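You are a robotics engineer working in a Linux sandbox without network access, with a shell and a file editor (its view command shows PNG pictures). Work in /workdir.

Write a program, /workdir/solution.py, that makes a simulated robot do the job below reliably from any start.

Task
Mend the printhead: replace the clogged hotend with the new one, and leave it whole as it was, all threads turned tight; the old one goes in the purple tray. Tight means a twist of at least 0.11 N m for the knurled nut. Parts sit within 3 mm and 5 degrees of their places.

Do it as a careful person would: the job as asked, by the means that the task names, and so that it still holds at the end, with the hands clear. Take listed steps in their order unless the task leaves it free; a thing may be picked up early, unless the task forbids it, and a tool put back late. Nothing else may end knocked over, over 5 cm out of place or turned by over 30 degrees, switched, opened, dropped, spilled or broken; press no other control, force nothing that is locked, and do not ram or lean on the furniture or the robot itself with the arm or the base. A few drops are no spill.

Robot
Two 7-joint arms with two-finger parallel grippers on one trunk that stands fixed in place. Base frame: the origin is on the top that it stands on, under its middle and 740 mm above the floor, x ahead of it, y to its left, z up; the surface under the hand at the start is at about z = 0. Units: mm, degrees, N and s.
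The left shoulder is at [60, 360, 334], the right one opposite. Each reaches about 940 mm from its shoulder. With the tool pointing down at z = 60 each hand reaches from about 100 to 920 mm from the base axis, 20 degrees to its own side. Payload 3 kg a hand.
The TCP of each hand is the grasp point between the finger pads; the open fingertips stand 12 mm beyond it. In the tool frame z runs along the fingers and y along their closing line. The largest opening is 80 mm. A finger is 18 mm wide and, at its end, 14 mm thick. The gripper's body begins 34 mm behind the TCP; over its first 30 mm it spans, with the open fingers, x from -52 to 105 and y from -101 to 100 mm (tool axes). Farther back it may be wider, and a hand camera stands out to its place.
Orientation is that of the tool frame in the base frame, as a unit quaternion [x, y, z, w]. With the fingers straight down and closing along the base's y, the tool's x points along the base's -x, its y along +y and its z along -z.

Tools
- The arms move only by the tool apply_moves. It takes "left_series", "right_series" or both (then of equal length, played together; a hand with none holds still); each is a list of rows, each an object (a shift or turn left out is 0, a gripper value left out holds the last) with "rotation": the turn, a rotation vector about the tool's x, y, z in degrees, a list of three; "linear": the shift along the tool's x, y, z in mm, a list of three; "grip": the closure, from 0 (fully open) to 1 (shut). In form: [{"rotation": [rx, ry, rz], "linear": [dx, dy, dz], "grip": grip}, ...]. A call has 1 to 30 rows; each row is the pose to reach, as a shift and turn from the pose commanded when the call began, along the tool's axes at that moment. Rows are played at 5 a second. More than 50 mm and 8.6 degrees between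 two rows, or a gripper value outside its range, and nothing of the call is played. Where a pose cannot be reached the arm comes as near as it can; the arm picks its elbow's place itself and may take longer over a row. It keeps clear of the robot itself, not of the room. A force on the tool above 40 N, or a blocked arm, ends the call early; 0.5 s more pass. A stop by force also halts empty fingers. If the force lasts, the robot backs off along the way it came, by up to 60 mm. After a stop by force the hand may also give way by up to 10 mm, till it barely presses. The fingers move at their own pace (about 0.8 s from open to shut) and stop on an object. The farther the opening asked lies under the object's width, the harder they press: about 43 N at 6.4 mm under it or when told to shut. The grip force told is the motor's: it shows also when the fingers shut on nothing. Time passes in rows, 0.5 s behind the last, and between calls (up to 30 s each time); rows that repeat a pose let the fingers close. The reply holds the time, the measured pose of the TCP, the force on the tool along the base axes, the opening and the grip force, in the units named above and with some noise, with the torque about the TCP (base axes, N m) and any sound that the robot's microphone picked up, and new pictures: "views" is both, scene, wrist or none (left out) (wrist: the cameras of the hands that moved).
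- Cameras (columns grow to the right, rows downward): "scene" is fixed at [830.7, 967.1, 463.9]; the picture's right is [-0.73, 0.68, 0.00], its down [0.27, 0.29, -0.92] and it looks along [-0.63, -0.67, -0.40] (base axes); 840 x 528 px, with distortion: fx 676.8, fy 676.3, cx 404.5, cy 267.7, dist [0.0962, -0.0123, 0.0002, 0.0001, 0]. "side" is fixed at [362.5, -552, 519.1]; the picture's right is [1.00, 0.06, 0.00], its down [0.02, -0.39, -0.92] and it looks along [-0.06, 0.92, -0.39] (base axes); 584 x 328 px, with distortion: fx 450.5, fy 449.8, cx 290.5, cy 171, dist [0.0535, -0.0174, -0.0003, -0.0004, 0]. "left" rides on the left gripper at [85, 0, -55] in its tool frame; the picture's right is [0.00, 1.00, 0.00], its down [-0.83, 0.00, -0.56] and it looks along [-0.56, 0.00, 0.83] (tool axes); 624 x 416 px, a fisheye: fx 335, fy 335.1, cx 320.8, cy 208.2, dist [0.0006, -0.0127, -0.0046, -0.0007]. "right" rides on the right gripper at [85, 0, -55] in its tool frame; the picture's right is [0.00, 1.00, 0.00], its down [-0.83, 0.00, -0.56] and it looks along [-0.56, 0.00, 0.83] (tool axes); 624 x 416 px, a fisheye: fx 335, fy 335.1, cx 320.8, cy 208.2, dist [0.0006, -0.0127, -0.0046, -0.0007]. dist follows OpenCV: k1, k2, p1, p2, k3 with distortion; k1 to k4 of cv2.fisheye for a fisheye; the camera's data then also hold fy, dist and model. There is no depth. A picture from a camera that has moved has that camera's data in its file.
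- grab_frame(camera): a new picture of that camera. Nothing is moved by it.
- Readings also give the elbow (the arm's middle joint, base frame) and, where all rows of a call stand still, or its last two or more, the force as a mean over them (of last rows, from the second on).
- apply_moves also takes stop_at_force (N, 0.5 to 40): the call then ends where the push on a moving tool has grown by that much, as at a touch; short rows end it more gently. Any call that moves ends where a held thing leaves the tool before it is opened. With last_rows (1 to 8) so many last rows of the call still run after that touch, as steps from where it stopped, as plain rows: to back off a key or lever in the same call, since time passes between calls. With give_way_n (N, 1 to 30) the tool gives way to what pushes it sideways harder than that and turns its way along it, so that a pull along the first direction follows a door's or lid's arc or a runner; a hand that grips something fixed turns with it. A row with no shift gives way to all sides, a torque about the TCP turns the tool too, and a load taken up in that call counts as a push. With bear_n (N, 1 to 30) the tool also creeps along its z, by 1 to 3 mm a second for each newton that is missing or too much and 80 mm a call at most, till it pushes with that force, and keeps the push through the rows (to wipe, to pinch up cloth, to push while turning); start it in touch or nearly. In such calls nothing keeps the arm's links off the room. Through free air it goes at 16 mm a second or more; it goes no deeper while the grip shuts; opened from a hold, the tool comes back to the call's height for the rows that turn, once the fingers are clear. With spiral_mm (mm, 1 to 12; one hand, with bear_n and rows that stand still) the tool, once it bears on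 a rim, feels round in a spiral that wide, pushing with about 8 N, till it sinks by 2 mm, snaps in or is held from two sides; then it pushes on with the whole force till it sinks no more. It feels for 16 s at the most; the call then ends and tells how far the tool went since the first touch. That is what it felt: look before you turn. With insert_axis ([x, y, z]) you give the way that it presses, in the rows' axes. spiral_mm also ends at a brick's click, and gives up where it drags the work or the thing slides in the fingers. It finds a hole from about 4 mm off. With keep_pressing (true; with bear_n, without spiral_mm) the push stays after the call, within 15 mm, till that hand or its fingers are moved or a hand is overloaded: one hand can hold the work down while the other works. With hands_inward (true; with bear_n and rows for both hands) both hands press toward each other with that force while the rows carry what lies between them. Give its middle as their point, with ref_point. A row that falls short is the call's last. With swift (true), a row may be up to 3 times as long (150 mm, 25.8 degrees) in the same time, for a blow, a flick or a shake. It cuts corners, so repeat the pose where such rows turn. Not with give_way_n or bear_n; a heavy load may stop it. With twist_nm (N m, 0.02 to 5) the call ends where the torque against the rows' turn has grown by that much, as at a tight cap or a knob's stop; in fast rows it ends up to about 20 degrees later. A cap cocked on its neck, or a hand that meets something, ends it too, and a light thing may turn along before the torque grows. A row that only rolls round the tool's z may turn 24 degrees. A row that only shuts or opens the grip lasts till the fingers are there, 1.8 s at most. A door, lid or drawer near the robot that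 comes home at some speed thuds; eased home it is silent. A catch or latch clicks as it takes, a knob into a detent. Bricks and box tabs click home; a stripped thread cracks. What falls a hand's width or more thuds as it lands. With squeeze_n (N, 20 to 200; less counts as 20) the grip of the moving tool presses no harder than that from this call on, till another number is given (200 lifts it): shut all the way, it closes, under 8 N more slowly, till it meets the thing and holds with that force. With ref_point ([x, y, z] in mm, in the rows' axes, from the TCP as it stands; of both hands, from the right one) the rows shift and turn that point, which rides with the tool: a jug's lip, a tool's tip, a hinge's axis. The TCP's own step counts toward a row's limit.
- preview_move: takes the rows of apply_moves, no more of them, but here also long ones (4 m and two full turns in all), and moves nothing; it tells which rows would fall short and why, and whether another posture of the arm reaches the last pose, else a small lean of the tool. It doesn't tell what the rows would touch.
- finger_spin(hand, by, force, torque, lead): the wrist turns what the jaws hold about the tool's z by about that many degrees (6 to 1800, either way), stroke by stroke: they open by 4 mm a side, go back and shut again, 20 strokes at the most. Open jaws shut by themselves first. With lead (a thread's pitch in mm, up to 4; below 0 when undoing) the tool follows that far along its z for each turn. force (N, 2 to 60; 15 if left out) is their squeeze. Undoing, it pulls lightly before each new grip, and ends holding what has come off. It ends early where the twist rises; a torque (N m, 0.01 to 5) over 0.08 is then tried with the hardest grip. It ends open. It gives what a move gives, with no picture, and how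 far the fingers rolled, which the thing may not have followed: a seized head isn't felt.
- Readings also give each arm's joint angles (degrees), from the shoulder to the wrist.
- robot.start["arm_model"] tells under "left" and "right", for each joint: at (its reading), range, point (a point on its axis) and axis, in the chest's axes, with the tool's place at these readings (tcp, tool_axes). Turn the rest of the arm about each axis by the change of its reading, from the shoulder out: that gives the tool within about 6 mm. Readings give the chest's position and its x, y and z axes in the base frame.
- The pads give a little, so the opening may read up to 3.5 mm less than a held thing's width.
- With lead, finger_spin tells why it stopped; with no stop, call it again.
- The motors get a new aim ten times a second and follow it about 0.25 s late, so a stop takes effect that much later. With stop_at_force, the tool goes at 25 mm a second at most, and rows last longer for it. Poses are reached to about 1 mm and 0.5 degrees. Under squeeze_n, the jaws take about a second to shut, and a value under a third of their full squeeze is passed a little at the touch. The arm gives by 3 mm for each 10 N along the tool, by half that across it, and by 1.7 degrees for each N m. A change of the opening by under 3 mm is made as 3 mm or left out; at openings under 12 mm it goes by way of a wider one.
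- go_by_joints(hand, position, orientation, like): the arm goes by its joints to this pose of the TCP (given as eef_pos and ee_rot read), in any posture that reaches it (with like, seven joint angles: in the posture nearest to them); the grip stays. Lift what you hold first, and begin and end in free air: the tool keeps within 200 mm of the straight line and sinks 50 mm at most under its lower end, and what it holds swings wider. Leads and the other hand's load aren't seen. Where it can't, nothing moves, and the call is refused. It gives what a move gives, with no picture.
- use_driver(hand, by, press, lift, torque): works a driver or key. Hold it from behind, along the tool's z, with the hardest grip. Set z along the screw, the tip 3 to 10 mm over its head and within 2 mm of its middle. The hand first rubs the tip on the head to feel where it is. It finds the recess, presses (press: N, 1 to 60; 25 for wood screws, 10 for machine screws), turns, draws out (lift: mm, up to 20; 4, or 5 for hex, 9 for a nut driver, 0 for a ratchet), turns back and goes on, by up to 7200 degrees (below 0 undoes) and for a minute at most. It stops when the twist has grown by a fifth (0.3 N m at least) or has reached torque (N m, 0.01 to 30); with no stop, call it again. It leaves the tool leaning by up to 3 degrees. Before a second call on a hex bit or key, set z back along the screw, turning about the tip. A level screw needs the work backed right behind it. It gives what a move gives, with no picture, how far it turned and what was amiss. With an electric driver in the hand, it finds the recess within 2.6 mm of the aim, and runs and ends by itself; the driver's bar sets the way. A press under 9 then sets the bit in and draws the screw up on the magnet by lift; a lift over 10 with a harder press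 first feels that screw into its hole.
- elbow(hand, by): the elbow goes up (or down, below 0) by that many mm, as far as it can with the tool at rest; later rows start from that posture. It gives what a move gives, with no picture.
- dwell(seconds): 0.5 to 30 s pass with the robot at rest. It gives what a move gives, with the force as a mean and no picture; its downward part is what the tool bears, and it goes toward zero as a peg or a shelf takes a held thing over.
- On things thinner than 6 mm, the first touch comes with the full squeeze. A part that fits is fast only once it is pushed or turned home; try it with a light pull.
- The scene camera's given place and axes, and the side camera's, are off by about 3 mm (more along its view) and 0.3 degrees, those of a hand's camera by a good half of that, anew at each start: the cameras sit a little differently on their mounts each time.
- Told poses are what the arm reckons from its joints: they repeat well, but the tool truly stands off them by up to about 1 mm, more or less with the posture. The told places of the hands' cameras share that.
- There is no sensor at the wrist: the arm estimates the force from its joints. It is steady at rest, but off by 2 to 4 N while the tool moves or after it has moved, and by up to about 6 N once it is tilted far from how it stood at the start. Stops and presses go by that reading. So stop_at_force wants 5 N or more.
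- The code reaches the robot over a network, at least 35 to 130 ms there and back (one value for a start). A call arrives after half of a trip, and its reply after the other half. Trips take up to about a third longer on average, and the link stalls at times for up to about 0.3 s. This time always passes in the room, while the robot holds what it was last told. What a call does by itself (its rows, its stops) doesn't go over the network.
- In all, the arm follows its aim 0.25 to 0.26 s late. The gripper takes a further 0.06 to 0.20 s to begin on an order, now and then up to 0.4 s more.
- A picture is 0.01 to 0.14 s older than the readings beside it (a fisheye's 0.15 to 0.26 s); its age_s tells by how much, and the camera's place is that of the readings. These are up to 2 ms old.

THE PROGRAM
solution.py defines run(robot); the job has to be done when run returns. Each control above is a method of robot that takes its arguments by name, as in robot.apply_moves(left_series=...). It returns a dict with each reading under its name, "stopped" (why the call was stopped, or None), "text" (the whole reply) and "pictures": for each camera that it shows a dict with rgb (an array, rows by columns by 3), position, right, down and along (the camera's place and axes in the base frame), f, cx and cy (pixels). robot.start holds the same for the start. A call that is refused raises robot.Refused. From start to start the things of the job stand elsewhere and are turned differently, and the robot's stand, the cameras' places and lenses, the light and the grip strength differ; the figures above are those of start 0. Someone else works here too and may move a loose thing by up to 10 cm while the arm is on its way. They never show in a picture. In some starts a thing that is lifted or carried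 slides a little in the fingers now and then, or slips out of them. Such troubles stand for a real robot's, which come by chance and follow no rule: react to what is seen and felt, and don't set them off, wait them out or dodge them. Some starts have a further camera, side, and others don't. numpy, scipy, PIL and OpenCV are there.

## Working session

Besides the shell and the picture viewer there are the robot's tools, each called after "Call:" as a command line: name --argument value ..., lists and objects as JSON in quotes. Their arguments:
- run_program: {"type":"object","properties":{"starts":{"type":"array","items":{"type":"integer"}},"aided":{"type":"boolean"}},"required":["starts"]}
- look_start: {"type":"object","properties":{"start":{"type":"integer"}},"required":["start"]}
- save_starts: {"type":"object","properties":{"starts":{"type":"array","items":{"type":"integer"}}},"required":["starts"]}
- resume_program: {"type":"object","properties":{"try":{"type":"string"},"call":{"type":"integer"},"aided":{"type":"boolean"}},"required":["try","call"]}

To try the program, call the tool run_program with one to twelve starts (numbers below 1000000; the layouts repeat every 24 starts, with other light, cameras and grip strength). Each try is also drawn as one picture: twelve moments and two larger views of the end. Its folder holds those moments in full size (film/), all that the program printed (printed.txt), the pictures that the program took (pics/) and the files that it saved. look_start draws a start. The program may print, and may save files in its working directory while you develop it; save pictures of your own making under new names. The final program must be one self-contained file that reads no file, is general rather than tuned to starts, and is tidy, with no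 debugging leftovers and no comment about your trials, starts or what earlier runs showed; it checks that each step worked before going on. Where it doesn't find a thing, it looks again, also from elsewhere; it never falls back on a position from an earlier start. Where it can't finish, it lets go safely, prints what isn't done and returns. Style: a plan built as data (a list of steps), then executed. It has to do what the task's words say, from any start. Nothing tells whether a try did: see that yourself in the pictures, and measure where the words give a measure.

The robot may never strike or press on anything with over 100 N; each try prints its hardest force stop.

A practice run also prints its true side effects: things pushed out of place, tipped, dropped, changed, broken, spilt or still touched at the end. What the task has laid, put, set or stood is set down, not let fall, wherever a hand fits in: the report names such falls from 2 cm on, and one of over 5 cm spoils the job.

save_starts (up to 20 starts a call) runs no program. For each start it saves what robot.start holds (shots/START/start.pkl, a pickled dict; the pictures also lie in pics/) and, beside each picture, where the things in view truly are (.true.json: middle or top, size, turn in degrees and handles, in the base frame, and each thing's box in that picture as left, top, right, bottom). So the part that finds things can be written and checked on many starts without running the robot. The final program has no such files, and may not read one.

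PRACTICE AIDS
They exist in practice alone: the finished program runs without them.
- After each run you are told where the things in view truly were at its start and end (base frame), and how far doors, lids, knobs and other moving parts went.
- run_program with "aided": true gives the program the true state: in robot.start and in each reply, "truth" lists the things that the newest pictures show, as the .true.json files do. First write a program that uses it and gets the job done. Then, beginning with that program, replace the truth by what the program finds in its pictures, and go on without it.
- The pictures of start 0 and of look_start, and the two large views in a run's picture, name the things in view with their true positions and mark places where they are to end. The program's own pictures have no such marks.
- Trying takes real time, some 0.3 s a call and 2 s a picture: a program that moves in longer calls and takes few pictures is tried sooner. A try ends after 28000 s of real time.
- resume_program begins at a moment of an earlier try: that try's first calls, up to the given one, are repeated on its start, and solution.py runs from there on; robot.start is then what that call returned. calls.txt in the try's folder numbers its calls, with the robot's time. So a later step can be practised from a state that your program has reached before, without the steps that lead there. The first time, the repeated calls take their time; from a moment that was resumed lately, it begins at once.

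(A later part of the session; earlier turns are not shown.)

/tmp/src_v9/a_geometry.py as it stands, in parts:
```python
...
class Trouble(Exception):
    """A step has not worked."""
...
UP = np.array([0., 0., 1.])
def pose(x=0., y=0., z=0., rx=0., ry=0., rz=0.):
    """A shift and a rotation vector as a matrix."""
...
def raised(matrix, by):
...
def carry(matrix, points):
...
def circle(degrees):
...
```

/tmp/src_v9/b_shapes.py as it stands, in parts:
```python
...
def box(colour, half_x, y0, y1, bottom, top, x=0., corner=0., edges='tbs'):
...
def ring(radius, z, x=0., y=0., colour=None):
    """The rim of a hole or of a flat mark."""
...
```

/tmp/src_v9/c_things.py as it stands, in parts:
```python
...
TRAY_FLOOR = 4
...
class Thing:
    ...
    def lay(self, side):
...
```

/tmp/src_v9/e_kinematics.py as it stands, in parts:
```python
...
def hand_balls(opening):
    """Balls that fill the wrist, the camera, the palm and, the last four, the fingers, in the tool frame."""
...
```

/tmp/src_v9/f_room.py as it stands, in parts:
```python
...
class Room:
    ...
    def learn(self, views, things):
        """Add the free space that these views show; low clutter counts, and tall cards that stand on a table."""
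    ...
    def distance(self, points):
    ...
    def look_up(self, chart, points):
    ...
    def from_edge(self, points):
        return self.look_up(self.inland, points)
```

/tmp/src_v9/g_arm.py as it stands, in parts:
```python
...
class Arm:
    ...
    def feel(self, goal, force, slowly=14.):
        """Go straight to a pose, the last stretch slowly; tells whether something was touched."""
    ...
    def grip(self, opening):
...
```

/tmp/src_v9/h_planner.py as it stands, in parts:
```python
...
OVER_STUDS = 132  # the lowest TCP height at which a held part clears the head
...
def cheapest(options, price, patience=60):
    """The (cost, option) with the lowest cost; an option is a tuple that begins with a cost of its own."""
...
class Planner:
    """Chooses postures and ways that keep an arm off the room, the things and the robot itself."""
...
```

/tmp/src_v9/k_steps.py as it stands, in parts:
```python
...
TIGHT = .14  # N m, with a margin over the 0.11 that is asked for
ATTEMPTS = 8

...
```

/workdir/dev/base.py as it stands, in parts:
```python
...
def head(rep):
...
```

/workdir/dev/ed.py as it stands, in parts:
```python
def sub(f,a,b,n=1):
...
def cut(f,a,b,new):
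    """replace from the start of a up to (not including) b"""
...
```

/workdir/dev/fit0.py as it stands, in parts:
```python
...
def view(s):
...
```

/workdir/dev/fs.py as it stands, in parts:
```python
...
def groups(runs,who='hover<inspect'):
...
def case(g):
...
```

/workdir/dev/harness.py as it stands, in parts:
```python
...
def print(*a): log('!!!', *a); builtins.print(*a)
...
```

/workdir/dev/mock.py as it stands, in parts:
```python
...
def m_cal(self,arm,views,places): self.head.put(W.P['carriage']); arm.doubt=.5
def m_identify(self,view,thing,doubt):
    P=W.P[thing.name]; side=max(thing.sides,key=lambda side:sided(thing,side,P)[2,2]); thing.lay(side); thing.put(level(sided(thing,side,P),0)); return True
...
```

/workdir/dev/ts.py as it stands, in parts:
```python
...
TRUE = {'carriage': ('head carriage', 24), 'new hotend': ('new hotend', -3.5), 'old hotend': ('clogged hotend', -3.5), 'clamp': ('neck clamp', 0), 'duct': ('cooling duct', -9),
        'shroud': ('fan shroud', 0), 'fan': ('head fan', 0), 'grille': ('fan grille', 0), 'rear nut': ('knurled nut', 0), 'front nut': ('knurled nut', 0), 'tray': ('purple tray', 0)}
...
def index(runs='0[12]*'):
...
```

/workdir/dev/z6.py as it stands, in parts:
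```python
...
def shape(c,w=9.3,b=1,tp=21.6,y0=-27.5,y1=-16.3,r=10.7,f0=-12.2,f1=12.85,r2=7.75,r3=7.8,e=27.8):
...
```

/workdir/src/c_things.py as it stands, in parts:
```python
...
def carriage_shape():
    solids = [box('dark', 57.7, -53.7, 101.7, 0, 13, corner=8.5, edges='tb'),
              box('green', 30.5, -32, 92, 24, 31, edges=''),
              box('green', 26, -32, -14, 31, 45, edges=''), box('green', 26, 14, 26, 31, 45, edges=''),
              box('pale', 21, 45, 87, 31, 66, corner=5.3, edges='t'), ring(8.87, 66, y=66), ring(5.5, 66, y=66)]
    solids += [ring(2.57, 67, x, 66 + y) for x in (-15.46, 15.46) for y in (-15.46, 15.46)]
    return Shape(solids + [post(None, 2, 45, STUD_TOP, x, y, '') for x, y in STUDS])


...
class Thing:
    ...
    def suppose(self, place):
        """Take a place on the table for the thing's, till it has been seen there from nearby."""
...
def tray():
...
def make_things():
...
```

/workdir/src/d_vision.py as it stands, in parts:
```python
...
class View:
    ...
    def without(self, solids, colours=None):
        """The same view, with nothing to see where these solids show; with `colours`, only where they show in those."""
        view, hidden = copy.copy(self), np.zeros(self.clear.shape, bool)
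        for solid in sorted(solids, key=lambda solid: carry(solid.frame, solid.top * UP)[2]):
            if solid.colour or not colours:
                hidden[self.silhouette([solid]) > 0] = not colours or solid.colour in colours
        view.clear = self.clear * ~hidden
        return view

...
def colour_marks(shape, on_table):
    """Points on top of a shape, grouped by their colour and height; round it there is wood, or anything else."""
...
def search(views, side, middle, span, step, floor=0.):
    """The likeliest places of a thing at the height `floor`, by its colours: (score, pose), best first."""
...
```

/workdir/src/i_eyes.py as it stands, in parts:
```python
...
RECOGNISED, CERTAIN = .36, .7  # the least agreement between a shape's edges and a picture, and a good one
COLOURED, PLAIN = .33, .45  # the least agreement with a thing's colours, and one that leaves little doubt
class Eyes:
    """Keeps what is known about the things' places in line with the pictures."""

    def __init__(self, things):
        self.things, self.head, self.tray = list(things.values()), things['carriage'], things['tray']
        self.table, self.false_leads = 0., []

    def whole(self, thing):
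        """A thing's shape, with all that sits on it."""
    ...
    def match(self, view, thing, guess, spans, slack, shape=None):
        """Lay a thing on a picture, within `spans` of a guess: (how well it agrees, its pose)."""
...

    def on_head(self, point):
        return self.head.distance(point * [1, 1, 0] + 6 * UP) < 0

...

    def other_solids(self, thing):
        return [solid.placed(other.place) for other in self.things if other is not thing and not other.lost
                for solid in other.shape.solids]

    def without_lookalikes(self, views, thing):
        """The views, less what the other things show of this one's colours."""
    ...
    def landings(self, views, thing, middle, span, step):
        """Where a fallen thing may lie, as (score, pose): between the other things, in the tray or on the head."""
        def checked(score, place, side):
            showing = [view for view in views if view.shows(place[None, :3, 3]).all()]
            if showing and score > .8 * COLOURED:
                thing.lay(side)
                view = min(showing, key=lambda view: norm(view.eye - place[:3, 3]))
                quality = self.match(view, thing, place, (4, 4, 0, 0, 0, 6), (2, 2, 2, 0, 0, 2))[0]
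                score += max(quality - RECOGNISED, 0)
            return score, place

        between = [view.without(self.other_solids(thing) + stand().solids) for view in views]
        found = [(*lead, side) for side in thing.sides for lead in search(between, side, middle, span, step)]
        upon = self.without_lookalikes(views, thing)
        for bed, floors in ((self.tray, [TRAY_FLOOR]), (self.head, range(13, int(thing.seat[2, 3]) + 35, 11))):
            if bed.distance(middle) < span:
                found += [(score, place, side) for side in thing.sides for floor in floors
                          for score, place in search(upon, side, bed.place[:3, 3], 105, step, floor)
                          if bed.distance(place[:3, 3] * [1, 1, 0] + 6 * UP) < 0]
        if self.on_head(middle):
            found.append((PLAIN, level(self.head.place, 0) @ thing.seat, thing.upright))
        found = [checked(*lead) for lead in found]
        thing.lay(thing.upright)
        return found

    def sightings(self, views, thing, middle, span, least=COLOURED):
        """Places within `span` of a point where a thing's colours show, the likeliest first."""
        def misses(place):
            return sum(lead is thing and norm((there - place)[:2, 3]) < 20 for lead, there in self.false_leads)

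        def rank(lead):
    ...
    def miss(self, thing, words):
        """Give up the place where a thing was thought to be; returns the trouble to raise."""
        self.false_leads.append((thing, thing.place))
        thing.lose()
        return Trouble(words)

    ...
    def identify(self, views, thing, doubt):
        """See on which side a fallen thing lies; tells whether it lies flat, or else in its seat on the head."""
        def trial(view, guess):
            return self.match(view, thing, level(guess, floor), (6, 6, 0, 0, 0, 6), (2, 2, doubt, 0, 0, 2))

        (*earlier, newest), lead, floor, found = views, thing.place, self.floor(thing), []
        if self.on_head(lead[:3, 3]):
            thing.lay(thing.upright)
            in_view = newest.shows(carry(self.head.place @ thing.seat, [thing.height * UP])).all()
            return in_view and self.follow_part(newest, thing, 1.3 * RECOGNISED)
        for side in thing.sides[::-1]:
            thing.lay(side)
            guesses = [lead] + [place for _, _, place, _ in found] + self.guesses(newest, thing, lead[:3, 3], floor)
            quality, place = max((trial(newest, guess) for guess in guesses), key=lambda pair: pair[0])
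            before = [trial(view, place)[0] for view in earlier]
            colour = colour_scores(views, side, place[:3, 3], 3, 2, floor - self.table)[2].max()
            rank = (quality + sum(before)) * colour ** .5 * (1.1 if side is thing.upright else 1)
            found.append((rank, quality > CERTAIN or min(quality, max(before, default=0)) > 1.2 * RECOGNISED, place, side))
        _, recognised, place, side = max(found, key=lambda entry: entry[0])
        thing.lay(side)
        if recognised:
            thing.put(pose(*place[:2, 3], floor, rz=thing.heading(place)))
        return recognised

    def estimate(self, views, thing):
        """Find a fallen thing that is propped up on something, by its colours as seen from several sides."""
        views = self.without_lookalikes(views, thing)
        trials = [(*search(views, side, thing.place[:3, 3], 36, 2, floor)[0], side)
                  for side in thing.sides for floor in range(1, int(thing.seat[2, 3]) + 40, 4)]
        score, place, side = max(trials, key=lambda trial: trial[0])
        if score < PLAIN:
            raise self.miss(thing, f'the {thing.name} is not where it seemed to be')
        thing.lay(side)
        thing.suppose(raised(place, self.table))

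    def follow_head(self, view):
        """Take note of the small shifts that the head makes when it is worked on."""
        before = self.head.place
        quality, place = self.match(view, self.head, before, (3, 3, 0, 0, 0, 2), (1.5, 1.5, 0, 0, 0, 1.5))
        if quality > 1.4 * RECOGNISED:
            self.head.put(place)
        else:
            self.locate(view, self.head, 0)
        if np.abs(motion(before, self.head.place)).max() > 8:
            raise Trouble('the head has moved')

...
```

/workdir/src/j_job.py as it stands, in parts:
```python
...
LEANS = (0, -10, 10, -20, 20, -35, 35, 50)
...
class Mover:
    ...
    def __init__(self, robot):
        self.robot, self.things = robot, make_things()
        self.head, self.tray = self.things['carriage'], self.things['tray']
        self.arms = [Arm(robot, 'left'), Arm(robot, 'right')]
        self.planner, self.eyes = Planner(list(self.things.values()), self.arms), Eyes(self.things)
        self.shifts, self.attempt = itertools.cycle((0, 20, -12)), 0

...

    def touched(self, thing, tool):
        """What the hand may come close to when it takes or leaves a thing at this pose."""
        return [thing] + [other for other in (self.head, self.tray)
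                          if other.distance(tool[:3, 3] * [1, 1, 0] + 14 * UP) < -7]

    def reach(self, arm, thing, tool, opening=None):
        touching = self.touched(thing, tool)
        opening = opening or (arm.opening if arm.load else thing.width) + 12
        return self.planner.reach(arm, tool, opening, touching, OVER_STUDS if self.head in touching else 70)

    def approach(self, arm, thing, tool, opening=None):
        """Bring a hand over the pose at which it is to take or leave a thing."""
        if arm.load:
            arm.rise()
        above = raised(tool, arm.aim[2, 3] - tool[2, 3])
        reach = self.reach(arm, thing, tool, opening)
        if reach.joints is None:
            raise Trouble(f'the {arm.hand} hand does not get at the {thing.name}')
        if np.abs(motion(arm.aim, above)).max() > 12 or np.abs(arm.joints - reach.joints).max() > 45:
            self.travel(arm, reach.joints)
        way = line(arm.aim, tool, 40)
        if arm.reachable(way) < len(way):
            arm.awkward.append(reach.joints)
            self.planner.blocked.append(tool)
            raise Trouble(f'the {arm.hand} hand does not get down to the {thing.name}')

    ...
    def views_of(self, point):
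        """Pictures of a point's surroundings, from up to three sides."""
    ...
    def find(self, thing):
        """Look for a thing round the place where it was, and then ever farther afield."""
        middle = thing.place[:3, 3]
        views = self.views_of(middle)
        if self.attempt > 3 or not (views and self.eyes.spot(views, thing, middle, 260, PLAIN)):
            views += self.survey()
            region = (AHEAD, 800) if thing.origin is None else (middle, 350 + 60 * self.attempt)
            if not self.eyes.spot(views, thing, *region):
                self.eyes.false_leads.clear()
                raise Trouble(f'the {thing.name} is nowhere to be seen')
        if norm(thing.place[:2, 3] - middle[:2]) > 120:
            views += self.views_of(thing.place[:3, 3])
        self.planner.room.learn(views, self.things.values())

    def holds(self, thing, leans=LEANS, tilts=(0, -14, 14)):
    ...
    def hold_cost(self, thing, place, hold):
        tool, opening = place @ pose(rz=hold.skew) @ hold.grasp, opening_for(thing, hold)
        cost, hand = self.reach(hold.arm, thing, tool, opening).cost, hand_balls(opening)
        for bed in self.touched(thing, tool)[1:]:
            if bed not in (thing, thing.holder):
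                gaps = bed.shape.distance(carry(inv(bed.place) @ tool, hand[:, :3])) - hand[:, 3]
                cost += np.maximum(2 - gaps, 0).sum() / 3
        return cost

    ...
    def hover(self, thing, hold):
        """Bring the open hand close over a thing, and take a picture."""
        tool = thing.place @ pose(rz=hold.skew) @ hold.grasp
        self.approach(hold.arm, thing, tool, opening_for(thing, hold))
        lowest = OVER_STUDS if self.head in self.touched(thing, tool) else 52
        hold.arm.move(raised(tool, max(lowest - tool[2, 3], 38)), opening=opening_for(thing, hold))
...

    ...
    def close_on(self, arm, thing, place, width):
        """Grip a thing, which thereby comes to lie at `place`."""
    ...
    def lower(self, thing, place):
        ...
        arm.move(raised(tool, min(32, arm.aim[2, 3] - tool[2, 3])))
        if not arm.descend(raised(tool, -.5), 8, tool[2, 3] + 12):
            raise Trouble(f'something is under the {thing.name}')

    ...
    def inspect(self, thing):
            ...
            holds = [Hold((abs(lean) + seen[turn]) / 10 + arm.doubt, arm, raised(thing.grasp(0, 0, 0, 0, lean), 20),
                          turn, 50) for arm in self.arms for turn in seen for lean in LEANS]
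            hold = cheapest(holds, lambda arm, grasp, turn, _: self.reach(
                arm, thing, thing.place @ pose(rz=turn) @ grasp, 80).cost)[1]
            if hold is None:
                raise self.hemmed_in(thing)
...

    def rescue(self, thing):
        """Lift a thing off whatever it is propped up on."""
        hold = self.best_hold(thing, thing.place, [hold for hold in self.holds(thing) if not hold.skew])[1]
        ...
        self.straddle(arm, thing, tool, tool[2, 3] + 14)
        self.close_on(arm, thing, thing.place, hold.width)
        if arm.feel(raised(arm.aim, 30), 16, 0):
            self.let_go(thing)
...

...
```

```bash
cd /workdir/dev; cat > af4.py <<'EOF'
"""tilt hypotheses on propped cases"""
from fs import *
G=[g for g in groups('027*') if (g[0][0][-3:],g[0][1]) in [('313',132),('320',24),('320',36),('313',141),('313',165),('320',42),('320',111),('313',55),('325',61),('325',85),('325',47)]]; part=int(sys.argv[1])
for g in G[part::2]:
    t,eyes,views,doubts,tr=case(g); lead=t.place
    vs=eyes.without_lookalikes(views,t)
    for k,v in enumerate(views):
      out=[]; t0=time.time()
      for side in t.sides:
        t.lay(side); 
        if eyes.on_head(lead[:3,3]): start=raised(max((search(vs,side,lead[:3,3],36,2,f)[0] for f in range(13,int(t.seat[2,3])+40,4)),key=lambda x:x[0])[1],eyes.table)
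        else: start=raised(search([v],side,lead[:3,3],20,2,5)[0][1],eyes.table)
        mid=pose(z=t.height/2)
        q,p=max((eyes.match(v,t,start@mid@pose(rx=a,ry=b)@inv(mid),(6,6,0,0,0,9),(3,3,4,6,6,3)) for a,b in 14*circle(np.arange(0,360,45))),key=lambda x:x[0])
        q2,p=max([(q,p),eyes.match(v,t,p,(2,2,0,0,0,3),(3,3,4,6,6,3))],key=lambda x:x[0]); c=carry(p,[0,0,t.height/2])
        out.append('%.2f %.2f t%.0f'%(q,q2,np.degrees(np.arccos(p[2,2])))+(' d%.0f,%.0f'%(norm(c[:2]-tr['centre'][:2]),c[2]-tr['centre'][2]) if tr else ''))
      print(g[0][0][-3:],g[0][1]+k,t.name,tr and 't%d z%.0f'%(tr['tilt'],tr['centre'][2]),' | '.join(out),'%.0fs'%(time.time()-t0),flush=True)
EOF
export OMP_NUM_THREADS=1; (python3 af4.py 0 > /tmp/a.txt 2>&1 & python3 af4.py 1 > /tmp/b.txt 2>&1; wait); cat /tmp/a.txt /tmp/b.txt | sort -k1,1 -k2,2n
```

```text
313 55 old hotend t153 z53 0.35 0.35 t10 d2,0 | 0.24 0.24 t17 d5,10 4s
313 56 old hotend t153 z53 0.28 0.38 t11 d2,1 | 0.25 0.25 t16 d10,6 4s
313 57 old hotend t153 z53 0.32 0.32 t13 d4,-3 | 0.28 0.28 t15 d4,6 4s
313 132 grille t167 z12 0.30 0.67 t13 d1,0 | 0.15 0.15 t13 d9,19 1s
313 133 grille t167 z12 0.81 0.98 t13 d1,-0 | 0.28 0.28 t14 d9,20 1s
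313 134 grille t167 z12 0.18 0.18 t17 d14,-6 | 0.32 0.33 t14 d22,19 1s
313 141 grille t167 z12 0.18 0.20 t14 d179,-1 | 0.23 0.53 t14 d158,18 1s
313 142 grille t167 z12 0.09 0.09 t15 d188,-3 | 0.13 0.14 t15 d179,21 1s
313 143 grille t167 z12 0.21 0.21 t12 d180,-3 | 0.41 0.44 t15 d160,18 1s
313 165 grille t167 z12 0.20 0.25 t12 d210,0 | 0.14 0.21 t11 d185,18 1s
320 24 grille t164 z11 0.21 0.68 t16 d0,1 | 0.25 0.25 t16 d7,18 1s
320 25 grille t164 z11 0.70 0.96 t17 d1,1 | 0.61 0.64 t16 d22,17 1s
320 36 shroud t168 z13 0.74 0.90 t12 d1,0 | 0.17 0.18 t13 d4,17 1s
320 37 shroud t168 z13 0.55 0.94 t12 d1,0 | 0.10 0.10 t14 d14,19 1s
320 38 shroud t168 z13 0.54 0.91 t12 d1,0 | 0.33 0.66 t12 d21,20 1s
320 42 shroud t168 z13 0.13 0.13 t13 d44,-5 | 0.17 0.23 t14 d32,19 1s
320 43 shroud t168 z13 0.13 0.13 t12 d43,-2 | 0.28 0.36 t13 d28,17 1s
320 44 shroud t168 z13 0.14 0.22 t6 d41,-3 | 0.51 0.51 t13 d20,19 1s
320 111 clamp t156 z69 0.26 0.26 t14 d8,-5 | 0.27 0.27 t12 d8,-1 | 0.34 0.46 t18 d2,-2 4s
320 112 clamp t156 z69 0.45 0.51 t18 d2,2 | 0.70 0.77 t16 d5,9 | 0.40 0.69 t21 d0,1 4s
320 113 clamp t156 z69 0.38 0.56 t19 d2,-0 | 0.45 0.45 t15 d1,2 | 0.45 0.66 t19 d2,-0 4s
325 47 rear nut None 0.33 0.33 t18 | 0.38 0.39 t14 | 0.22 0.24 t15 0s
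325 48 rear nut None 0.35 0.35 t10 | 0.47 0.47 t16 | 0.27 0.30 t19 0s
325 61 fan None 0.14 0.14 t15 | 0.12 0.12 t13 | 0.12 0.14 t15 7s
325 62 fan None 0.13 0.13 t16 | 0.27 0.29 t12 | 0.15 0.15 t14 6s
325 63 fan None 0.18 0.18 t15 | 0.12 0.12 t15 | 0.30 0.30 t15 6s
325 85 fan None 0.16 0.16 t13 | 0.20 0.20 t12 | 0.12 0.13 t14 1s
325 86 fan None 0.11 0.11 t15 | 0.17 0.17 t14 | 0.12 0.14 t12 1s
```

```bash
cd /workdir/dev; python3 - <<'EOF'
from ed import *
f='i_eyes.py'
sub(f,"""    def __init__(self, things):
        self.things, self.head, self.tray = list(things.values()), things['carriage'], things['tray']
        self.table, self.false_leads = 0., []
""","""    def __init__(self, things, room):
        self.things, self.head, self.tray = list(things.values()), things['carriage'], things['tray']
        self.room, self.table, self.false_leads = room, 0., []
""")
cut(f,"    def on_head(","    def other_solids(",'''    def bed(self, place):
        """The head or the tray, if a pose is over it."""
        point = place[:3, 3] * [1, 1, 0] + 6 * UP
        return self.head if self.head.distance(point) < 0 else self.tray if self.tray.distance(point) < -5 else None

    def floor(self, thing):
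        """The height at which a thing lies flat where it is."""
        return self.table + TRAY_FLOOR * (thing.seat is not None and self.bed(thing.place) is self.tray)

''')
sub(f,"""        found = [(*lead, side) for side in thing.sides for lead in search(between, side, middle, span, step)]
""","""        found = [(score, place, side) for side in thing.sides
                 for score, place in search(between, side, middle, span, step) if self.room.by_the_table(place[:3, 3])]
""")
sub(f,"""                          if bed.distance(place[:3, 3] * [1, 1, 0] + 6 * UP) < 0]
        if self.on_head(middle):
""","""                          if self.bed(place) is bed]
        if self.bed(pose(*middle)) is self.head:
""")
sub(f,"""            return sum(lead is thing and norm((there - place)[:2, 3]) < 20 for lead, there in self.false_leads)
""","""            return sum(weight for lead, there, weight in self.false_leads
                       if lead is thing and norm((there - place)[:2, 3]) < 20)
""")
sub(f,"self.false_leads.append((thing, thing.place))","self.false_leads.append((thing, thing.place, .4 if thing.sure and not thing.holder else 1))")
sub(f,"        if self.on_head(lead[:3, 3]):\n","        if self.bed(lead) is self.head:\n")
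sub(f,"""            found.append((rank, quality > CERTAIN or min(quality, max(before, default=0)) > 1.2 * RECOGNISED, place, side))
""","""            confirmed = min(quality, max(before, default=0)) > 1.2 * RECOGNISED
            found.append((rank, confirmed or quality > CERTAIN, place, side))
""")
cut(f,"    def estimate(","    def follow_head(",'''    def leaning(self, view, thing, side):
        """How well a picture shows a thing leaning on something low, with this side up; and at which pose."""
        thing.lay(side)
        start = raised(search([view], side, thing.place[:3, 3], 20, 2, 5)[0][1], self.table)
        middle, slack = pose(z=thing.height / 2), (3, 3, 4, 6, 6, 3)
        guesses = [start @ middle @ pose(rx=x, ry=y) @ inv(middle) for x, y in 14 * circle(np.arange(0, 360, 45))]
        quality, place = max((self.match(view, thing, guess, (6, 6, 0, 0, 0, 9), slack) for guess in guesses),
                             key=lambda pair: pair[0])
        for _ in range(2):
            quality, place = self.match(view, thing, place, (2, 2, 0, 0, 0, 3), slack)
        return quality, place, side

    def estimate(self, views, thing):
        """Find a fallen thing that is propped up: by its edges, or else by its colours as seen from several sides."""
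        quality, place, side = max((self.leaning(view, thing, side) for view in views for side in thing.sides),
                                   key=lambda trial: trial[0])
        if quality < 1.1 * CERTAIN:
            views, middle = self.without_lookalikes(views, thing), thing.place[:3, 3]
            highest = int(thing.seat[2, 3]) + 40 if self.head.distance(middle) < 20 else 16
            score, place, side = max(((*search(views, side, middle, 36, 2, floor)[0], side) for side in thing.sides
                                      for floor in range(1, highest, 4)), key=lambda trial: trial[0])
            if score < PLAIN:
                raise self.miss(thing, f'the {thing.name} is not where it seemed to be')
            place = raised(place, self.table)
        thing.lay(side)
        thing.suppose(place)

''')
sub('f_room.py',"""        return self.look_up(self.inland, points)
""","""        return self.look_up(self.inland, points)

    def by_the_table(self, point):
        return self.from_edge(point[:2] + 50 * circle(np.arange(0, 360, 45))).any()
""")
f='j_job.py'
sub(f,"""        self.planner, self.eyes = Planner(list(self.things.values()), self.arms), Eyes(self.things)
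""","""        self.planner = Planner(list(self.things.values()), self.arms)
        self.eyes = Eyes(self.things, self.planner.room)
""")
cut(f,"    def touched(","    def approach(",'''    def reach(self, arm, thing, tool, opening=None):
        """How an arm gets to a pose, where the hand may come close to a thing and to what that lies on."""
        bed, opening = self.eyes.bed(tool), opening or (arm.opening if arm.load else thing.width) + 12
        return self.planner.reach(arm, tool, opening, [thing, bed], OVER_STUDS if bed is self.head else 70)

''')
sub(f,"""        if norm(thing.place[:2, 3] - middle[:2]) > 120:
            views += self.views_of(thing.place[:3, 3])
        self.planner.room.learn(views, self.things.values())
""","""        if thing.origin is None:
            self.planner.room.learn(views, self.things.values())
""")
sub(f,"""        cost, hand = self.reach(hold.arm, thing, tool, opening).cost, hand_balls(opening)
        for bed in self.touched(thing, tool)[1:]:
            if bed not in (thing, thing.holder):
                gaps = bed.shape.distance(carry(inv(bed.place) @ tool, hand[:, :3])) - hand[:, 3]
                cost += np.maximum(2 - gaps, 0).sum() / 3
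""","""        cost, hand, bed = self.reach(hold.arm, thing, tool, opening).cost, hand_balls(opening), self.eyes.bed(tool)
        if bed not in (None, thing, thing.holder):
            gaps = self.eyes.whole(bed).distance(carry(inv(bed.place) @ tool, hand[:, :3])) - hand[:, 3]
            cost += np.maximum(2 - gaps, 0).sum() / 3
""")
sub(f,"lowest = OVER_STUDS if self.head in self.touched(thing, tool) else 52","lowest = OVER_STUDS if self.eyes.bed(tool) is self.head else 52")
sub(f,"tool[2, 3] + 12):\n            raise Trouble(f'something is under","tool[2, 3] + (30 if thing.fallen else 12)):\n            raise Trouble(f'something is under")
sub(f,"""                          turn, 50) for arm in self.arms for turn in seen for lean in LEANS]
            hold = cheapest(holds, lambda arm, grasp, turn, _: self.reach(
                arm, thing, thing.place @ pose(rz=turn) @ grasp, 80).cost)[1]
""","""                          turn, 80) for arm in self.arms for turn in seen for lean in LEANS]
            hold = cheapest(holds, lambda arm, grasp, turn, width: self.reach(
                arm, thing, thing.place @ pose(rz=turn) @ grasp, width).cost)[1]
""")
sub(f,'''        """Lift a thing off whatever it is propped up on."""''','''        """Lift a thing off whatever it is propped up on, however it comes to sit in the fingers."""''')
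sub(f,"""        self.close_on(arm, thing, thing.place, hold.width)
        if arm.feel(raised(arm.aim, 30), 16, 0):""","""        for opening in np.arange(hold.width - 2, 6, -6):
            if arm.squeeze < 6:
                arm.grip(opening)
        self.close_on(arm, thing, thing.place, arm.opening + 1)
        if arm.feel(raised(arm.aim, 30), 16, 0):""")
EOF
grep -n "touched\|on_head" ../src/*.py; grep -n "def hand_balls" -A14 ../src/e_kinematics.py; grep -n "Eyes(" *.py | cut -c1-60
```

```text
../src/g_arm.py:64:        """Go straight to a pose, the last stretch slowly; tells whether something was touched."""
73:def hand_balls(opening):
74-    """Balls that fill the wrist, the camera, the palm and, the last four, the fingers, in the tool frame."""
75-    balls = [(0, 0, -195, 46), (0, 0, -66, 32), (-38, 0, -80, 22), (50, 0, -80, 18), (90, 0, -60, 24)]
76-    for y, z, radius in ((42, -66, 32), (80, -78, 28), (84, -52, 20),
77-                         (opening / 2 + 17, -20, 15), (opening / 2 + 7, 1, 11)):
78-        balls += [(0, y, z, radius), (0, -y, z, radius)]
79-    return np.array(balls, float)
80-
81-
82-def ball_gaps(some, others):
83-    """The free space between each of some balls and the nearest of the others."""
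84-    some, others = some[..., :, None, :], others[..., None, :, :]
85-    return (norm(some[..., :3] - others[..., :3], axis=-1) - some[..., 3] - others[..., 3]).min(-1)
86-
87-
fs.py:19:    th=make_things(); eyes=Eyes(th); st=s['state'];
ts.py:19:    s=shot(run,n); th=make_things(); eyes=Eyes(th);
v1.py:2:th=make_things(); E=Eyes(th)
v4.py:3:    s=shot('017_start'+run,n); v=view(s,s['mount']);
v5.py:7:    v=view(s); th=make_things(); E=Eyes(th)
v6.py:3:v=view(s); th=make_things(); E=Eyes(th)
```

```bash
cd /workdir/dev; python3 - <<'EOF'
from ed import *
f='i_eyes.py'
sub(f,"""            highest = int(thing.seat[2, 3]) + 40 if self.head.distance(middle) < 20 else 16
""","""            bedded = min(self.head.distance(middle), self.tray.distance(middle)) < 20
            floors = range(1, int(thing.seat[2, 3]) + 40 if bedded else 16, 4)
""")
sub(f,"for floor in range(1, highest, 4)), key","for floor in floors), key")
EOF
sed -i 's/eyes=Eyes(th)/eyes=Eyes(th,NOROOM)/' fs.py ts.py; cat >> lib.py <<'EOF'
class NOROOM:
    by_the_table=staticmethod(lambda p: True)
EOF
sed -i 's/def m_identify(self,view,thing,doubt)/def m_identify(self,views,thing,doubt)/' mock.py
cat > af5.py <<'EOF'
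"""inspect replay: identify view by view, then estimate"""
from fs import *
G=[g for g in groups(sys.argv[2] if len(sys.argv)>2 else '027*') if (g[0][0][-3:],g[0][1]) not in [('320',k) for k in (48,60,72,84,136,157,169,190)]+[('325',k) for k in (105,126,138,159,27)]]; part=int(sys.argv[1])
for g in G[part::2]:
    t,eyes,views,doubts,tr=case(g); t0=time.time(); res='unsure'
    for k in range(len(views)):
        if eyes.identify(views[:k+1],t,doubts[k]): res='seat' if t.holder else 'flat(%d)'%(k+1); break
    else:
        if len(views)>1:
            try: eyes.estimate(views,t); res='propped t%.0f'%np.degrees(np.arccos(min(t.place[2,2],1)))
            except Trouble: res='miss'
    c=carry(t.place,[0,TRUE[t.name][1]*(t.side is t.upright),t.height/2])
    print(g[0][0][-3:],g[0][1],len(g),t.name,tr and 't%d z%.0f'%(tr['tilt'],tr['centre'][2]),'->',res,'s%d'%t.sides.index(t.side),'z%.0f'%c[2],'d%.0f'%norm(c[:2]-tr['centre'][:2]) if tr else '',flush=True)
EOF
export OMP_NUM_THREADS=1; (python3 af5.py 0 > /tmp/a.txt 2>&1 & python3 af5.py 1 > /tmp/b.txt 2>&1; wait); cat /tmp/a.txt /tmp/b.txt | sort -k4,5 -k1,1 -k2,2n
```

```text
320 114 1 clamp None -> flat(1) s2 z7 
313 50 1 clamp t0 z7 -> flat(1) s0 z7 d1
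313 89 1 clamp t0 z7 -> flat(1) s0 z7 d1
322 61 1 clamp t0 z52 -> seat s0 z52 d1
322 89 1 clamp t0 z7 -> flat(1) s0 z7 d1
322 94 1 clamp t0 z7 -> flat(1) s0 z7 d1
322 129 1 clamp t0 z7 -> flat(1) s0 z7 d0
322 103 3 clamp t10 z66 -> miss s2 z7 d25
322 112 3 clamp t10 z66 -> miss s2 z7 d26
320 111 3 clamp t156 z69 -> propped t0 s0 z64 d1
322 127 1 clamp t90 z6 -> flat(1) s1 z6 d1
322 147 1 duct None -> flat(1) s2 z7 
325 99 3 duct None -> miss s2 z7 
313 41 1 duct t0 z52 -> seat s0 z53 d0
313 93 1 duct t0 z7 -> flat(1) s0 z7 d1
313 98 1 duct t0 z7 -> flat(1) s0 z7 d1
320 106 1 duct t180 z7 -> flat(1) s2 z7 d0
322 56 1 duct t180 z7 -> flat(1) s2 z7 d0
322 137 1 duct t180 z7 -> flat(1) s2 z7 d0
322 142 1 duct t180 z7 -> flat(1) s2 z7 d0
322 159 1 duct t180 z7 -> flat(1) s2 z7 d0
322 170 1 duct t90 z15 -> flat(1) s1 z15 d1
322 181 1 duct t90 z15 -> flat(1) s1 z15 d0
313 31 1 fan None -> flat(1) s2 z7 
313 120 1 fan None -> flat(1) s2 z7 
325 61 3 fan None -> propped t0 s1 z110 
325 70 3 fan None -> propped t15 s1 z30 
325 85 2 fan None -> miss s2 z7 
320 30 1 fan t0 z77 -> seat s0 z77 d1
322 42 1 fan t180 z8 -> flat(1) s2 z8 d1
313 15 1 front nut t0 z102 -> seat s0 z102 d0
322 15 1 front nut t0 z102 -> seat s0 z102 d0
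325 15 1 front nut t0 z102 -> seat s0 z102 d1
313 26 1 grille None -> flat(1) s0 z4 
313 127 1 grille None -> flat(1) s0 z4 
325 53 1 grille None -> flat(1) s0 z4 
322 36 1 grille t0 z88 -> seat s0 z88 d0
320 24 2 grille t164 z11 -> propped t17 s0 z12 d1
313 132 3 grille t167 z12 -> propped t13 s0 z12 d1
313 141 3 grille t167 z12 -> propped t0 s1 z30 d147
313 150 3 grille t167 z12 -> propped t0 s1 z26 d150
313 165 1 grille t167 z12 -> unsure s1 z25 d201
313 72 1 new hotend t0 z11 -> unsure s0 z11 d4
313 78 1 new hotend t0 z11 -> unsure s0 z11 d0
320 130 3 new hotend None -> miss s1 z11 
322 75 1 new hotend t0 z11 -> flat(1) s0 z11 d0
322 81 1 new hotend t92 z11 -> unsure s0 z11 d4
322 84 1 new hotend t0 z11 -> unsure s0 z11 d1
313 55 3 old hotend t153 z53 -> propped t0 s0 z52 d0
313 61 3 old hotend t85 z51 -> propped t0 s0 z52 d3
313 64 1 old hotend t85 z11 -> unsure s1 z11 d15
320 119 3 old hotend None -> propped t0 s1 z52 
320 122 1 old hotend None -> flat(1) s0 z11 
322 67 1 old hotend t0 z11 -> flat(1) s0 z11 d1
313 21 1 rear nut t0 z6 -> unsure s0 z6 d1
320 19 1 rear nut t180 z6 -> unsure s2 z6 d1
322 24 3 rear nut t0 z6 -> propped t0 s1 z66 d160
322 30 2 rear nut t0 z6 -> miss s2 z6 d149
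325 21 3 rear nut None -> propped t0 s1 z66 
325 33 3 rear nut None -> miss s2 z6 
325 47 2 rear nut None -> propped t0 s1 z22 
313 106 1 shroud None -> flat(1) s0 z5 
325 94 1 shroud None -> flat(1) s0 z5 
313 36 1 shroud t0 z5 -> flat(1) s0 z5 d0
322 47 1 shroud t0 z64 -> seat s0 z64 d1
320 36 3 shroud t168 z13 -> propped t12 s0 z13 d1
320 42 3 shroud t168 z13 -> propped t0 s1 z36 d17
320 96 3 shroud t168 z13 -> propped t0 s1 z28 d16
```

```bash
cd /workdir/dev; cat ae4.py; python3 shots.py 027_start322 3 0.8 0,0,624,330 21 22 23 24 25 26
```

```text
"""first lead for fallen things, on saved search views"""
from ts import *
I=[r for r in index('0[12]*') if 'views_of' in r[2]]; groups=[]
for r in I:
    if groups and groups[-1][-1][0]==r[0] and groups[-1][-1][1]==r[1]-1 and len(groups[-1])<3: groups[-1].append(r)
    else: groups.append([r])
part=int(sys.argv[1]); rng=np.random.default_rng(part); out=[]
for g in [g for g in groups if not (g[0][0]=='024_start246' and g[0][1]>45)][part::2]:
    Ls=[load(r[0],r[1]) for r in g]
    if not all(Ls): continue
    s,v,th,eyes,doubt=Ls[-1]; views=[L[1] for L in Ls]; S={'truth':sum([L[0]['truth'] for L in Ls],[])}; c=np.mean([L[0]['p'] for L in Ls],0)
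    for name,t in th.items():
        if t.seat is None or t.holder is th['carriage'] and not t.lost and name!='grille': continue
        tr=true(S,name,t.place)
        if not tr or norm(tr[0][:2,3]-c[:2])>200 or 'nut' in name and not t.lost and norm((tr[0]-t.place)[:2,3])>10: continue
        keep=t.holder,t.offset,t.lost; t.holder=None; t.lost=t.fallen=True; mid=tr[0][:3,3]*[1,1,0]+np.r_[rng.normal(0,40,2),0]; t.offset=pose(*mid); t0=time.time()
        ps=eyes.sightings(views,t,mid,260,PLAIN)
        print(g[0][0],g[0][1],name,'tilt',tr[1],'z',round(tr[0][2,3]),'errs',[round(norm((p-tr[0])[:2,3])) for p in ps[:6]],len(ps),'%.0fs'%(time.time()-t0),flush=True)
        t.holder,t.offset,t.lost=keep; t.fallen=False
```

View /tmp/m.png

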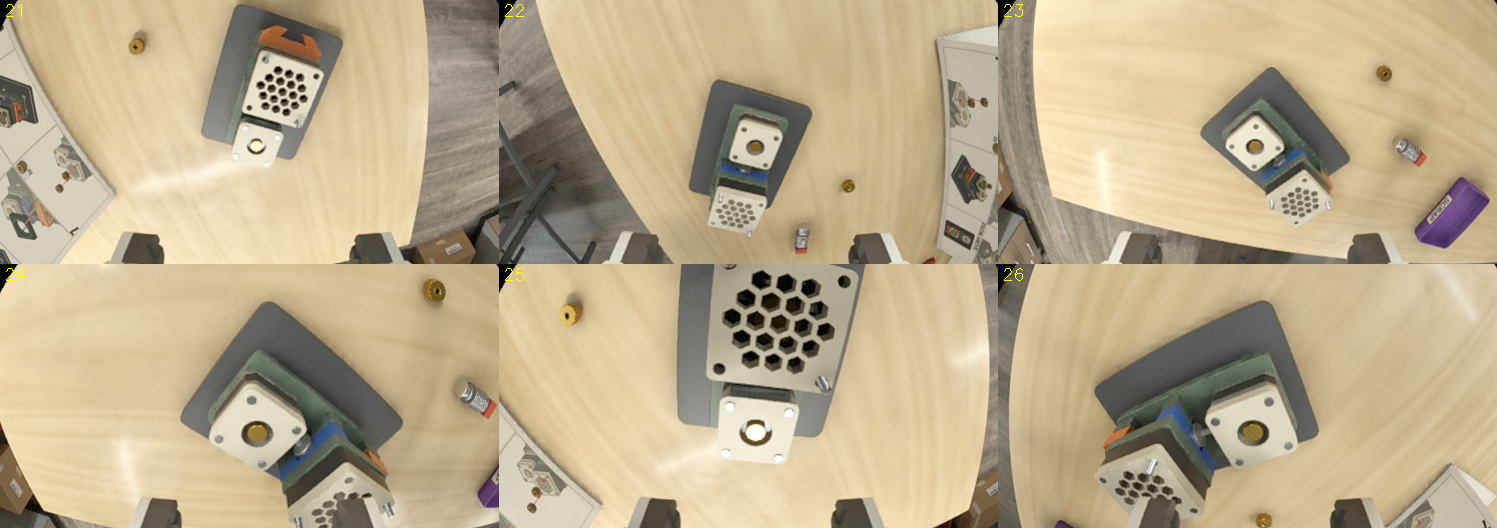

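```bash
cd /workdir/dev; python3 - <<'EOF'
from ed import *
sub('c_things.py',"box('pale', 21, 45, 87, 31, 66, corner=5.3, edges='t'), ring(8.87, 66, y=66), ring(5.5, 66, y=66)]","box('pale', 21, 45, 87, 31, 66, corner=5.3, edges='t'),\n              ring(8.87, 66, y=66), ring(5.5, 66, y=66, colour='brass')]")
sub('d_vision.py',"""        view.clear = self.clear * ~hidden
""","""        view.clear = self.clear * ~ndimage.binary_dilation(hidden, iterations=2)
""")
EOF
cat > af6.py <<'EOF'
"""leads for the lost thing on the saved search views of the drop runs"""
from fs import *
print(colour_marks(make_things()['carriage'].shape,True).keys())
for g in groups(sys.argv[2] if len(sys.argv)>2 else '027*','views_of')[int(sys.argv[1])::2]:
    t,eyes,views,doubts,tr=case(g)
    if not t.lost: continue
    if eyes.head.lost: continue
    t0=time.time(); ps=eyes.sightings(views,t,t.place[:3,3],260,PLAIN)
    print(g[0][0][-3:],g[0][1],t.name,tr and 't%d z%.0f'%(tr['tilt'],tr['centre'][2]),[round(norm(p[:2,3]-tr['centre'][:2])) if tr else p[:3,3].round().tolist() for p in ps[:3]],len(ps),'%.0fs'%(time.time()-t0),flush=True)
EOF
export OMP_NUM_THREADS=1; (python3 af6.py 0 > /tmp/a.txt 2>&1 & python3 af6.py 1 > /tmp/b.txt 2>&1; wait); cat /tmp/a.txt /tmp/b.txt | sort -k1,1 -k2,2n | cut -c1-130
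```

```text
313 12 front nut t0 z102 [2, 1, 4] 23 4s
313 18 rear nut t0 z6 [1, 1, 1] 16 4s
313 23 grille None [[634.0, -372.0, -0.0], [557.0, -463.0, -0.0], [634.0, -387.0, -0.0]] 6 2s
313 28 fan None [[645.0, -334.0, -0.0], [657.0, -329.0, -0.0], [556.0, -292.0, 46.0]] 4 3s
313 33 shroud t0 z5 [2, 17, 41] 8 2s
313 38 duct t0 z52 [9, 9, 6] 29 4s
313 44 clamp t0 z7 [1, 1, 1] 3 3s
313 52 old hotend t153 z53 [5, 5, 8] 35 3s
313 58 old hotend t85 z51 [7, 1, 4] 35 3s
313 69 new hotend t0 z11 [4, 4, 229] 3 2s
313 75 new hotend t0 z11 [3, 3, 140] 3 2s
313 86 clamp t0 z7 [2, 2, 2] 3 3s
313 95 duct t0 z7 [9, 1, 2] 3 3s
313 103 shroud None [[687.0, -397.0, -0.0], [669.0, -416.0, -0.0], [697.0, -385.0, -0.0]] 9 2s
313 117 fan None [[482.0, -121.0, -0.0], [482.0, -121.0, -0.0], [494.0, -121.0, -0.0]] 7 4s
313 124 grille None [[638.0, -430.0, -0.0], [646.0, -421.0, -0.0], [555.0, -465.0, -0.0]] 7 2s
313 129 grille t167 z12 [2, 17, 158] 16 2s
313 135 grille t167 z12 [20, 4, 159] 16 2s
313 144 grille t167 z12 [2, 17, 158] 16 2s
313 153 grille t167 z12 [2, 17, 158] 17 3s
313 169 grille t167 z12 [221, 237, 29] 8 2s
320 12 front nut t90 z22 [3, 4, 3] 7 4s
320 16 rear nut t180 z6 [1, 1, 2] 3 3s
320 21 grille t164 z11 [1, 203, 231] 10 2s
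320 27 fan t0 z77 [16, 1, 25] 39 5s
320 33 shroud t168 z13 [20, 1, 42] 9 2s
320 39 shroud t168 z13 [20, 1, 42] 9 2s
320 45 shroud t168 z13 [20, 42, 1] 9 2s
320 51 shroud t168 z13 [20, 1, 42] 10 2s
320 63 shroud t168 z13 [20, 42, 1] 10 2s
320 75 shroud t168 z13 [20, 1, 42] 10 2s
320 87 shroud t168 z13 [20, 42, 1] 12 2s
320 100 duct t180 z7 [0, 9, 9] 4 3s
320 108 clamp t156 z69 [1, 1, 16] 22 4s
320 116 old hotend None [[642.0, -319.0, 35.0], [642.0, -322.0, 35.0], [642.0, -322.0, 46.0]] 28 3s
320 127 new hotend None [[655.0, -336.0, 34.0], [483.0, -19.0, 4.0]] 2 3s
320 133 new hotend None [[655.0, -336.0, 34.0]] 1 3s
320 139 new hotend None [[655.0, -336.0, 34.0], [480.0, -19.0, 4.0]] 2 3s
320 148 new hotend None [[655.0, -336.0, 34.0]] 1 3s
320 160 new hotend None [[655.0, -336.0, 34.0], [480.0, -19.0, 4.0], [480.0, -19.0, 4.0]] 3 3s
320 172 new hotend None [[655.0, -336.0, 34.0]] 1 3s
320 181 new hotend None [[655.0, -336.0, 34.0], [483.0, -19.0, 4.0]] 2 3s
322 12 front nut t0 z102 [1, 5, 0] 18 4s
322 18 rear nut t0 z6 [149] 1 3s
322 27 rear nut t0 z6 [149] 1 3s
322 33 grille t0 z88 [0, 3, 22] 39 3s
322 39 fan t180 z8 [1, 1, 12] 12 4s
322 44 shroud t0 z64 [1, 19, 23] 32 3s
322 50 duct t180 z7 [3, 8, 5] 4 3s
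322 58 clamp t0 z52 [1, 1, 1] 21 4s
322 64 old hotend t0 z11 [6, 6, 96] 33 3s
322 72 new hotend t0 z11 [5, 7, 50] 6 3s
322 78 new hotend t92 z11 [3, 4, 106] 3 2s
322 91 clamp t0 z7 [3, 1, 1] 4 3s
322 97 clamp t0 z224 [147, 144, 151] 11 3s
322 106 clamp t0 z223 [147, 144, 148] 11 3s
322 115 clamp t90 z6 [3, 2, 4] 3 3s
322 134 duct t180 z7 [2, 8, 5] 3 3s
322 139 duct t180 z7 [2, 8, 6] 3 3s
322 144 duct None [[769.0, -168.0, 0.0], [772.0, -177.0, 0.0], [772.0, -171.0, 0.0]] 3 3s
322 150 duct t180 z7 [1, 9, 5] 3 3s
322 161 duct t90 z15 [2, 5, 9] 4 3s
322 172 duct t90 z15 [2, 6, 10] 3 3s
325 12 front nut t0 z102 [1, 3, 2] 32 5s
325 18 rear nut None [[452.0, -82.0, 92.0]] 1 3s
325 24 rear nut None [[452.0, -82.0, 92.0]] 1 3s
325 30 rear nut None [[452.0, -82.0, 92.0]] 1 3s
325 36 rear nut None [[452.0, -82.0, 92.0]] 1 3s
325 50 grille None [[527.0, -195.0, -0.0], [532.0, -210.0, -0.0], [418.0, -316.0, -0.0]] 6 2s
325 55 fan None [[446.0, -105.0, 24.0], [446.0, -94.0, 68.0], [446.0, -105.0, 35.0]] 32 4s
325 58 fan None [[446.0, -105.0, 24.0], [446.0, -94.0, 68.0], [446.0, -103.0, 13.0]] 31 4s
325 64 fan None [[446.0, -105.0, 24.0], [446.0, -105.0, 35.0], [443.0, -103.0, 13.0]] 33 4s
325 73 fan None [[446.0, -105.0, 24.0], [446.0, -105.0, 35.0], [446.0, -94.0, 68.0]] 33 5s
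325 88 shroud None [[496.0, 19.0, -0.0], [460.0, -20.0, 79.0], [456.0, -7.0, 68.0]] 19 3s
325 96 duct None [[420.0, -52.0, 45.0]] 1 3s
325 102 duct None [[420.0, -52.0, 45.0]] 1 3s
325 108 duct None [[420.0, -52.0, 45.0]] 1 3s
325 117 duct None [[420.0, -52.0, 45.0]] 1 3s
325 129 duct None [[420.0, -52.0, 45.0]] 1 3s
325 141 duct None [[420.0, -52.0, 45.0]] 1 3s
325 150 duct None [[420.0, -52.0, 45.0]] 1 3s
dict_keys([('dark', 13), ('green', 31), ('green', 45), ('pale', 66), ('wood', 4)])
dict_keys([('green', 31), ('dark', 13), ('pale', 66), ('green', 45), ('wood', 4)])
```

```bash
cd /workdir/dev; python3 - <<'EOF'
from ed import *
sub('i_eyes.py',"thing.place[:3, 3], 20, 2, 5)[0][1]","thing.place[:3, 3], 26, 2, 5)[0][1]")
sub('k_steps.py',"ATTEMPTS = 8","ATTEMPTS = 10")
EOF
timeout 570 ./all.sh "0 2 4 6 8 10 12 14 16 18 20 22" "1 3 5 7 9 11 13 15 17 19 21 23" | cut -c1-150
```

```text
(no output)
```

```bash
cat /tmp/a.txt /tmp/b.txt | cut -c1-150; pgrep -fa mock.py
```

```text
0 OK  ['left'] sim 812 calls 429 swings 84 pics 61 strokes 42 cpu 99 max 28 leaflet 29 carried s [34.6  1.8  0.8] top 390 slid [79. -5.]
2 OK  ['right'] sim 759 calls 422 swings 75 pics 59 strokes 57 cpu 57 max 8 leaflet 31 carried s [21.6  0.   0. ] top 174 slid [ 36. -75.]
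4 OK  ['right'] sim 673 calls 352 swings 51 pics 53 strokes 42 cpu 36 max 8 leaflet 44 carried s [15.  0.  0.] top 161 slid 
6 OK  ['right'] sim 825 calls 457 swings 111 pics 56 strokes 71 cpu 69 max 19 leaflet 17 carried s [42.2  1.   0. ] top 206 slid 
8 OK  ['right'] sim 667 calls 352 swings 51 pics 53 strokes 42 cpu 29 max 5 leaflet 36 carried s [12.6  0.   0. ] top 165 slid 
10 OK  ['right'] sim 673 calls 355 swings 54 pics 53 strokes 42 cpu 39 max 7 leaflet 81 carried s [14.9  0.   0. ] top 172 slid 
12 OK  ['left'] sim 797 calls 432 swings 87 pics 61 strokes 42 cpu 81 max 21 leaflet 37 carried s [26.1  2.2  0.9] top 359 slid [100.  56.]
14 OK  ['right'] sim 673 calls 353 swings 52 pics 53 strokes 42 cpu 30 max 9 leaflet 41 carried s [14.5  0.   0. ] top 162 slid 
16 OK  ['right'] sim 709 calls 376 swings 62 pics 55 strokes 42 cpu 40 max 8 leaflet 31 carried s [21.5  0.   0. ] top 172 slid 
18 OK  ['right'] sim 803 calls 425 swings 93 pics 59 strokes 42 cpu 62 max 19 leaflet 33 carried s [37.4  0.   0. ] top 174 slid [ 40. -72.]
1 OK  ['right'] sim 672 calls 351 swings 50 pics 53 strokes 42 cpu 46 max 8 leaflet 37 carried s [14.9  0.   0. ] top 163 slid 
3 OK  ['left'] sim 829 calls 440 swings 95 pics 61 strokes 42 cpu 92 max 25 leaflet 11 carried s [31.4  5.   0. ] top 344 slid [ 61. 102.]
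5 OK  ['right'] sim 669 calls 354 swings 53 pics 53 strokes 42 cpu 43 max 10 leaflet 45 carried s [12.4  0.   0. ] top 161 slid 
7 OK  ['left'] sim 796 calls 428 swings 83 pics 61 strokes 42 cpu 96 max 38 leaflet 36 carried s [24.4  0.   0. ] top 167 slid [  2. 119.]
9 OK  ['right'] sim 671 calls 353 swings 52 pics 53 strokes 42 cpu 36 max 6 leaflet 35 carried s [13.8  0.   0. ] top 161 slid 
11 OK  ['left'] sim 801 calls 428 swings 83 pics 61 strokes 42 cpu 66 max 27 leaflet 31 carried s [31.2  0.   0. ] top 174 slid [37. 71.]
13 OK  ['right'] sim 668 calls 353 swings 52 pics 53 strokes 42 cpu 31 max 7 leaflet 45 carried s [13.4  0.   0. ] top 159 slid 
15 OK  ['right'] sim 671 calls 354 swings 53 pics 53 strokes 42 cpu 34 max 8 leaflet 46 carried s [14.2  0.   0. ] top 162 slid 
17 OK  ['right'] sim 709 calls 374 swings 60 pics 55 strokes 42 cpu 43 max 10 leaflet 46 carried s [21.8  0.   0. ] top 172 slid 
19 OK  ['left'] sim 811 calls 433 swings 86 pics 62 strokes 42 cpu 72 max 15 leaflet 40 carried s [27.9  0.   0. ] top 192 slid [103.  60.]
```

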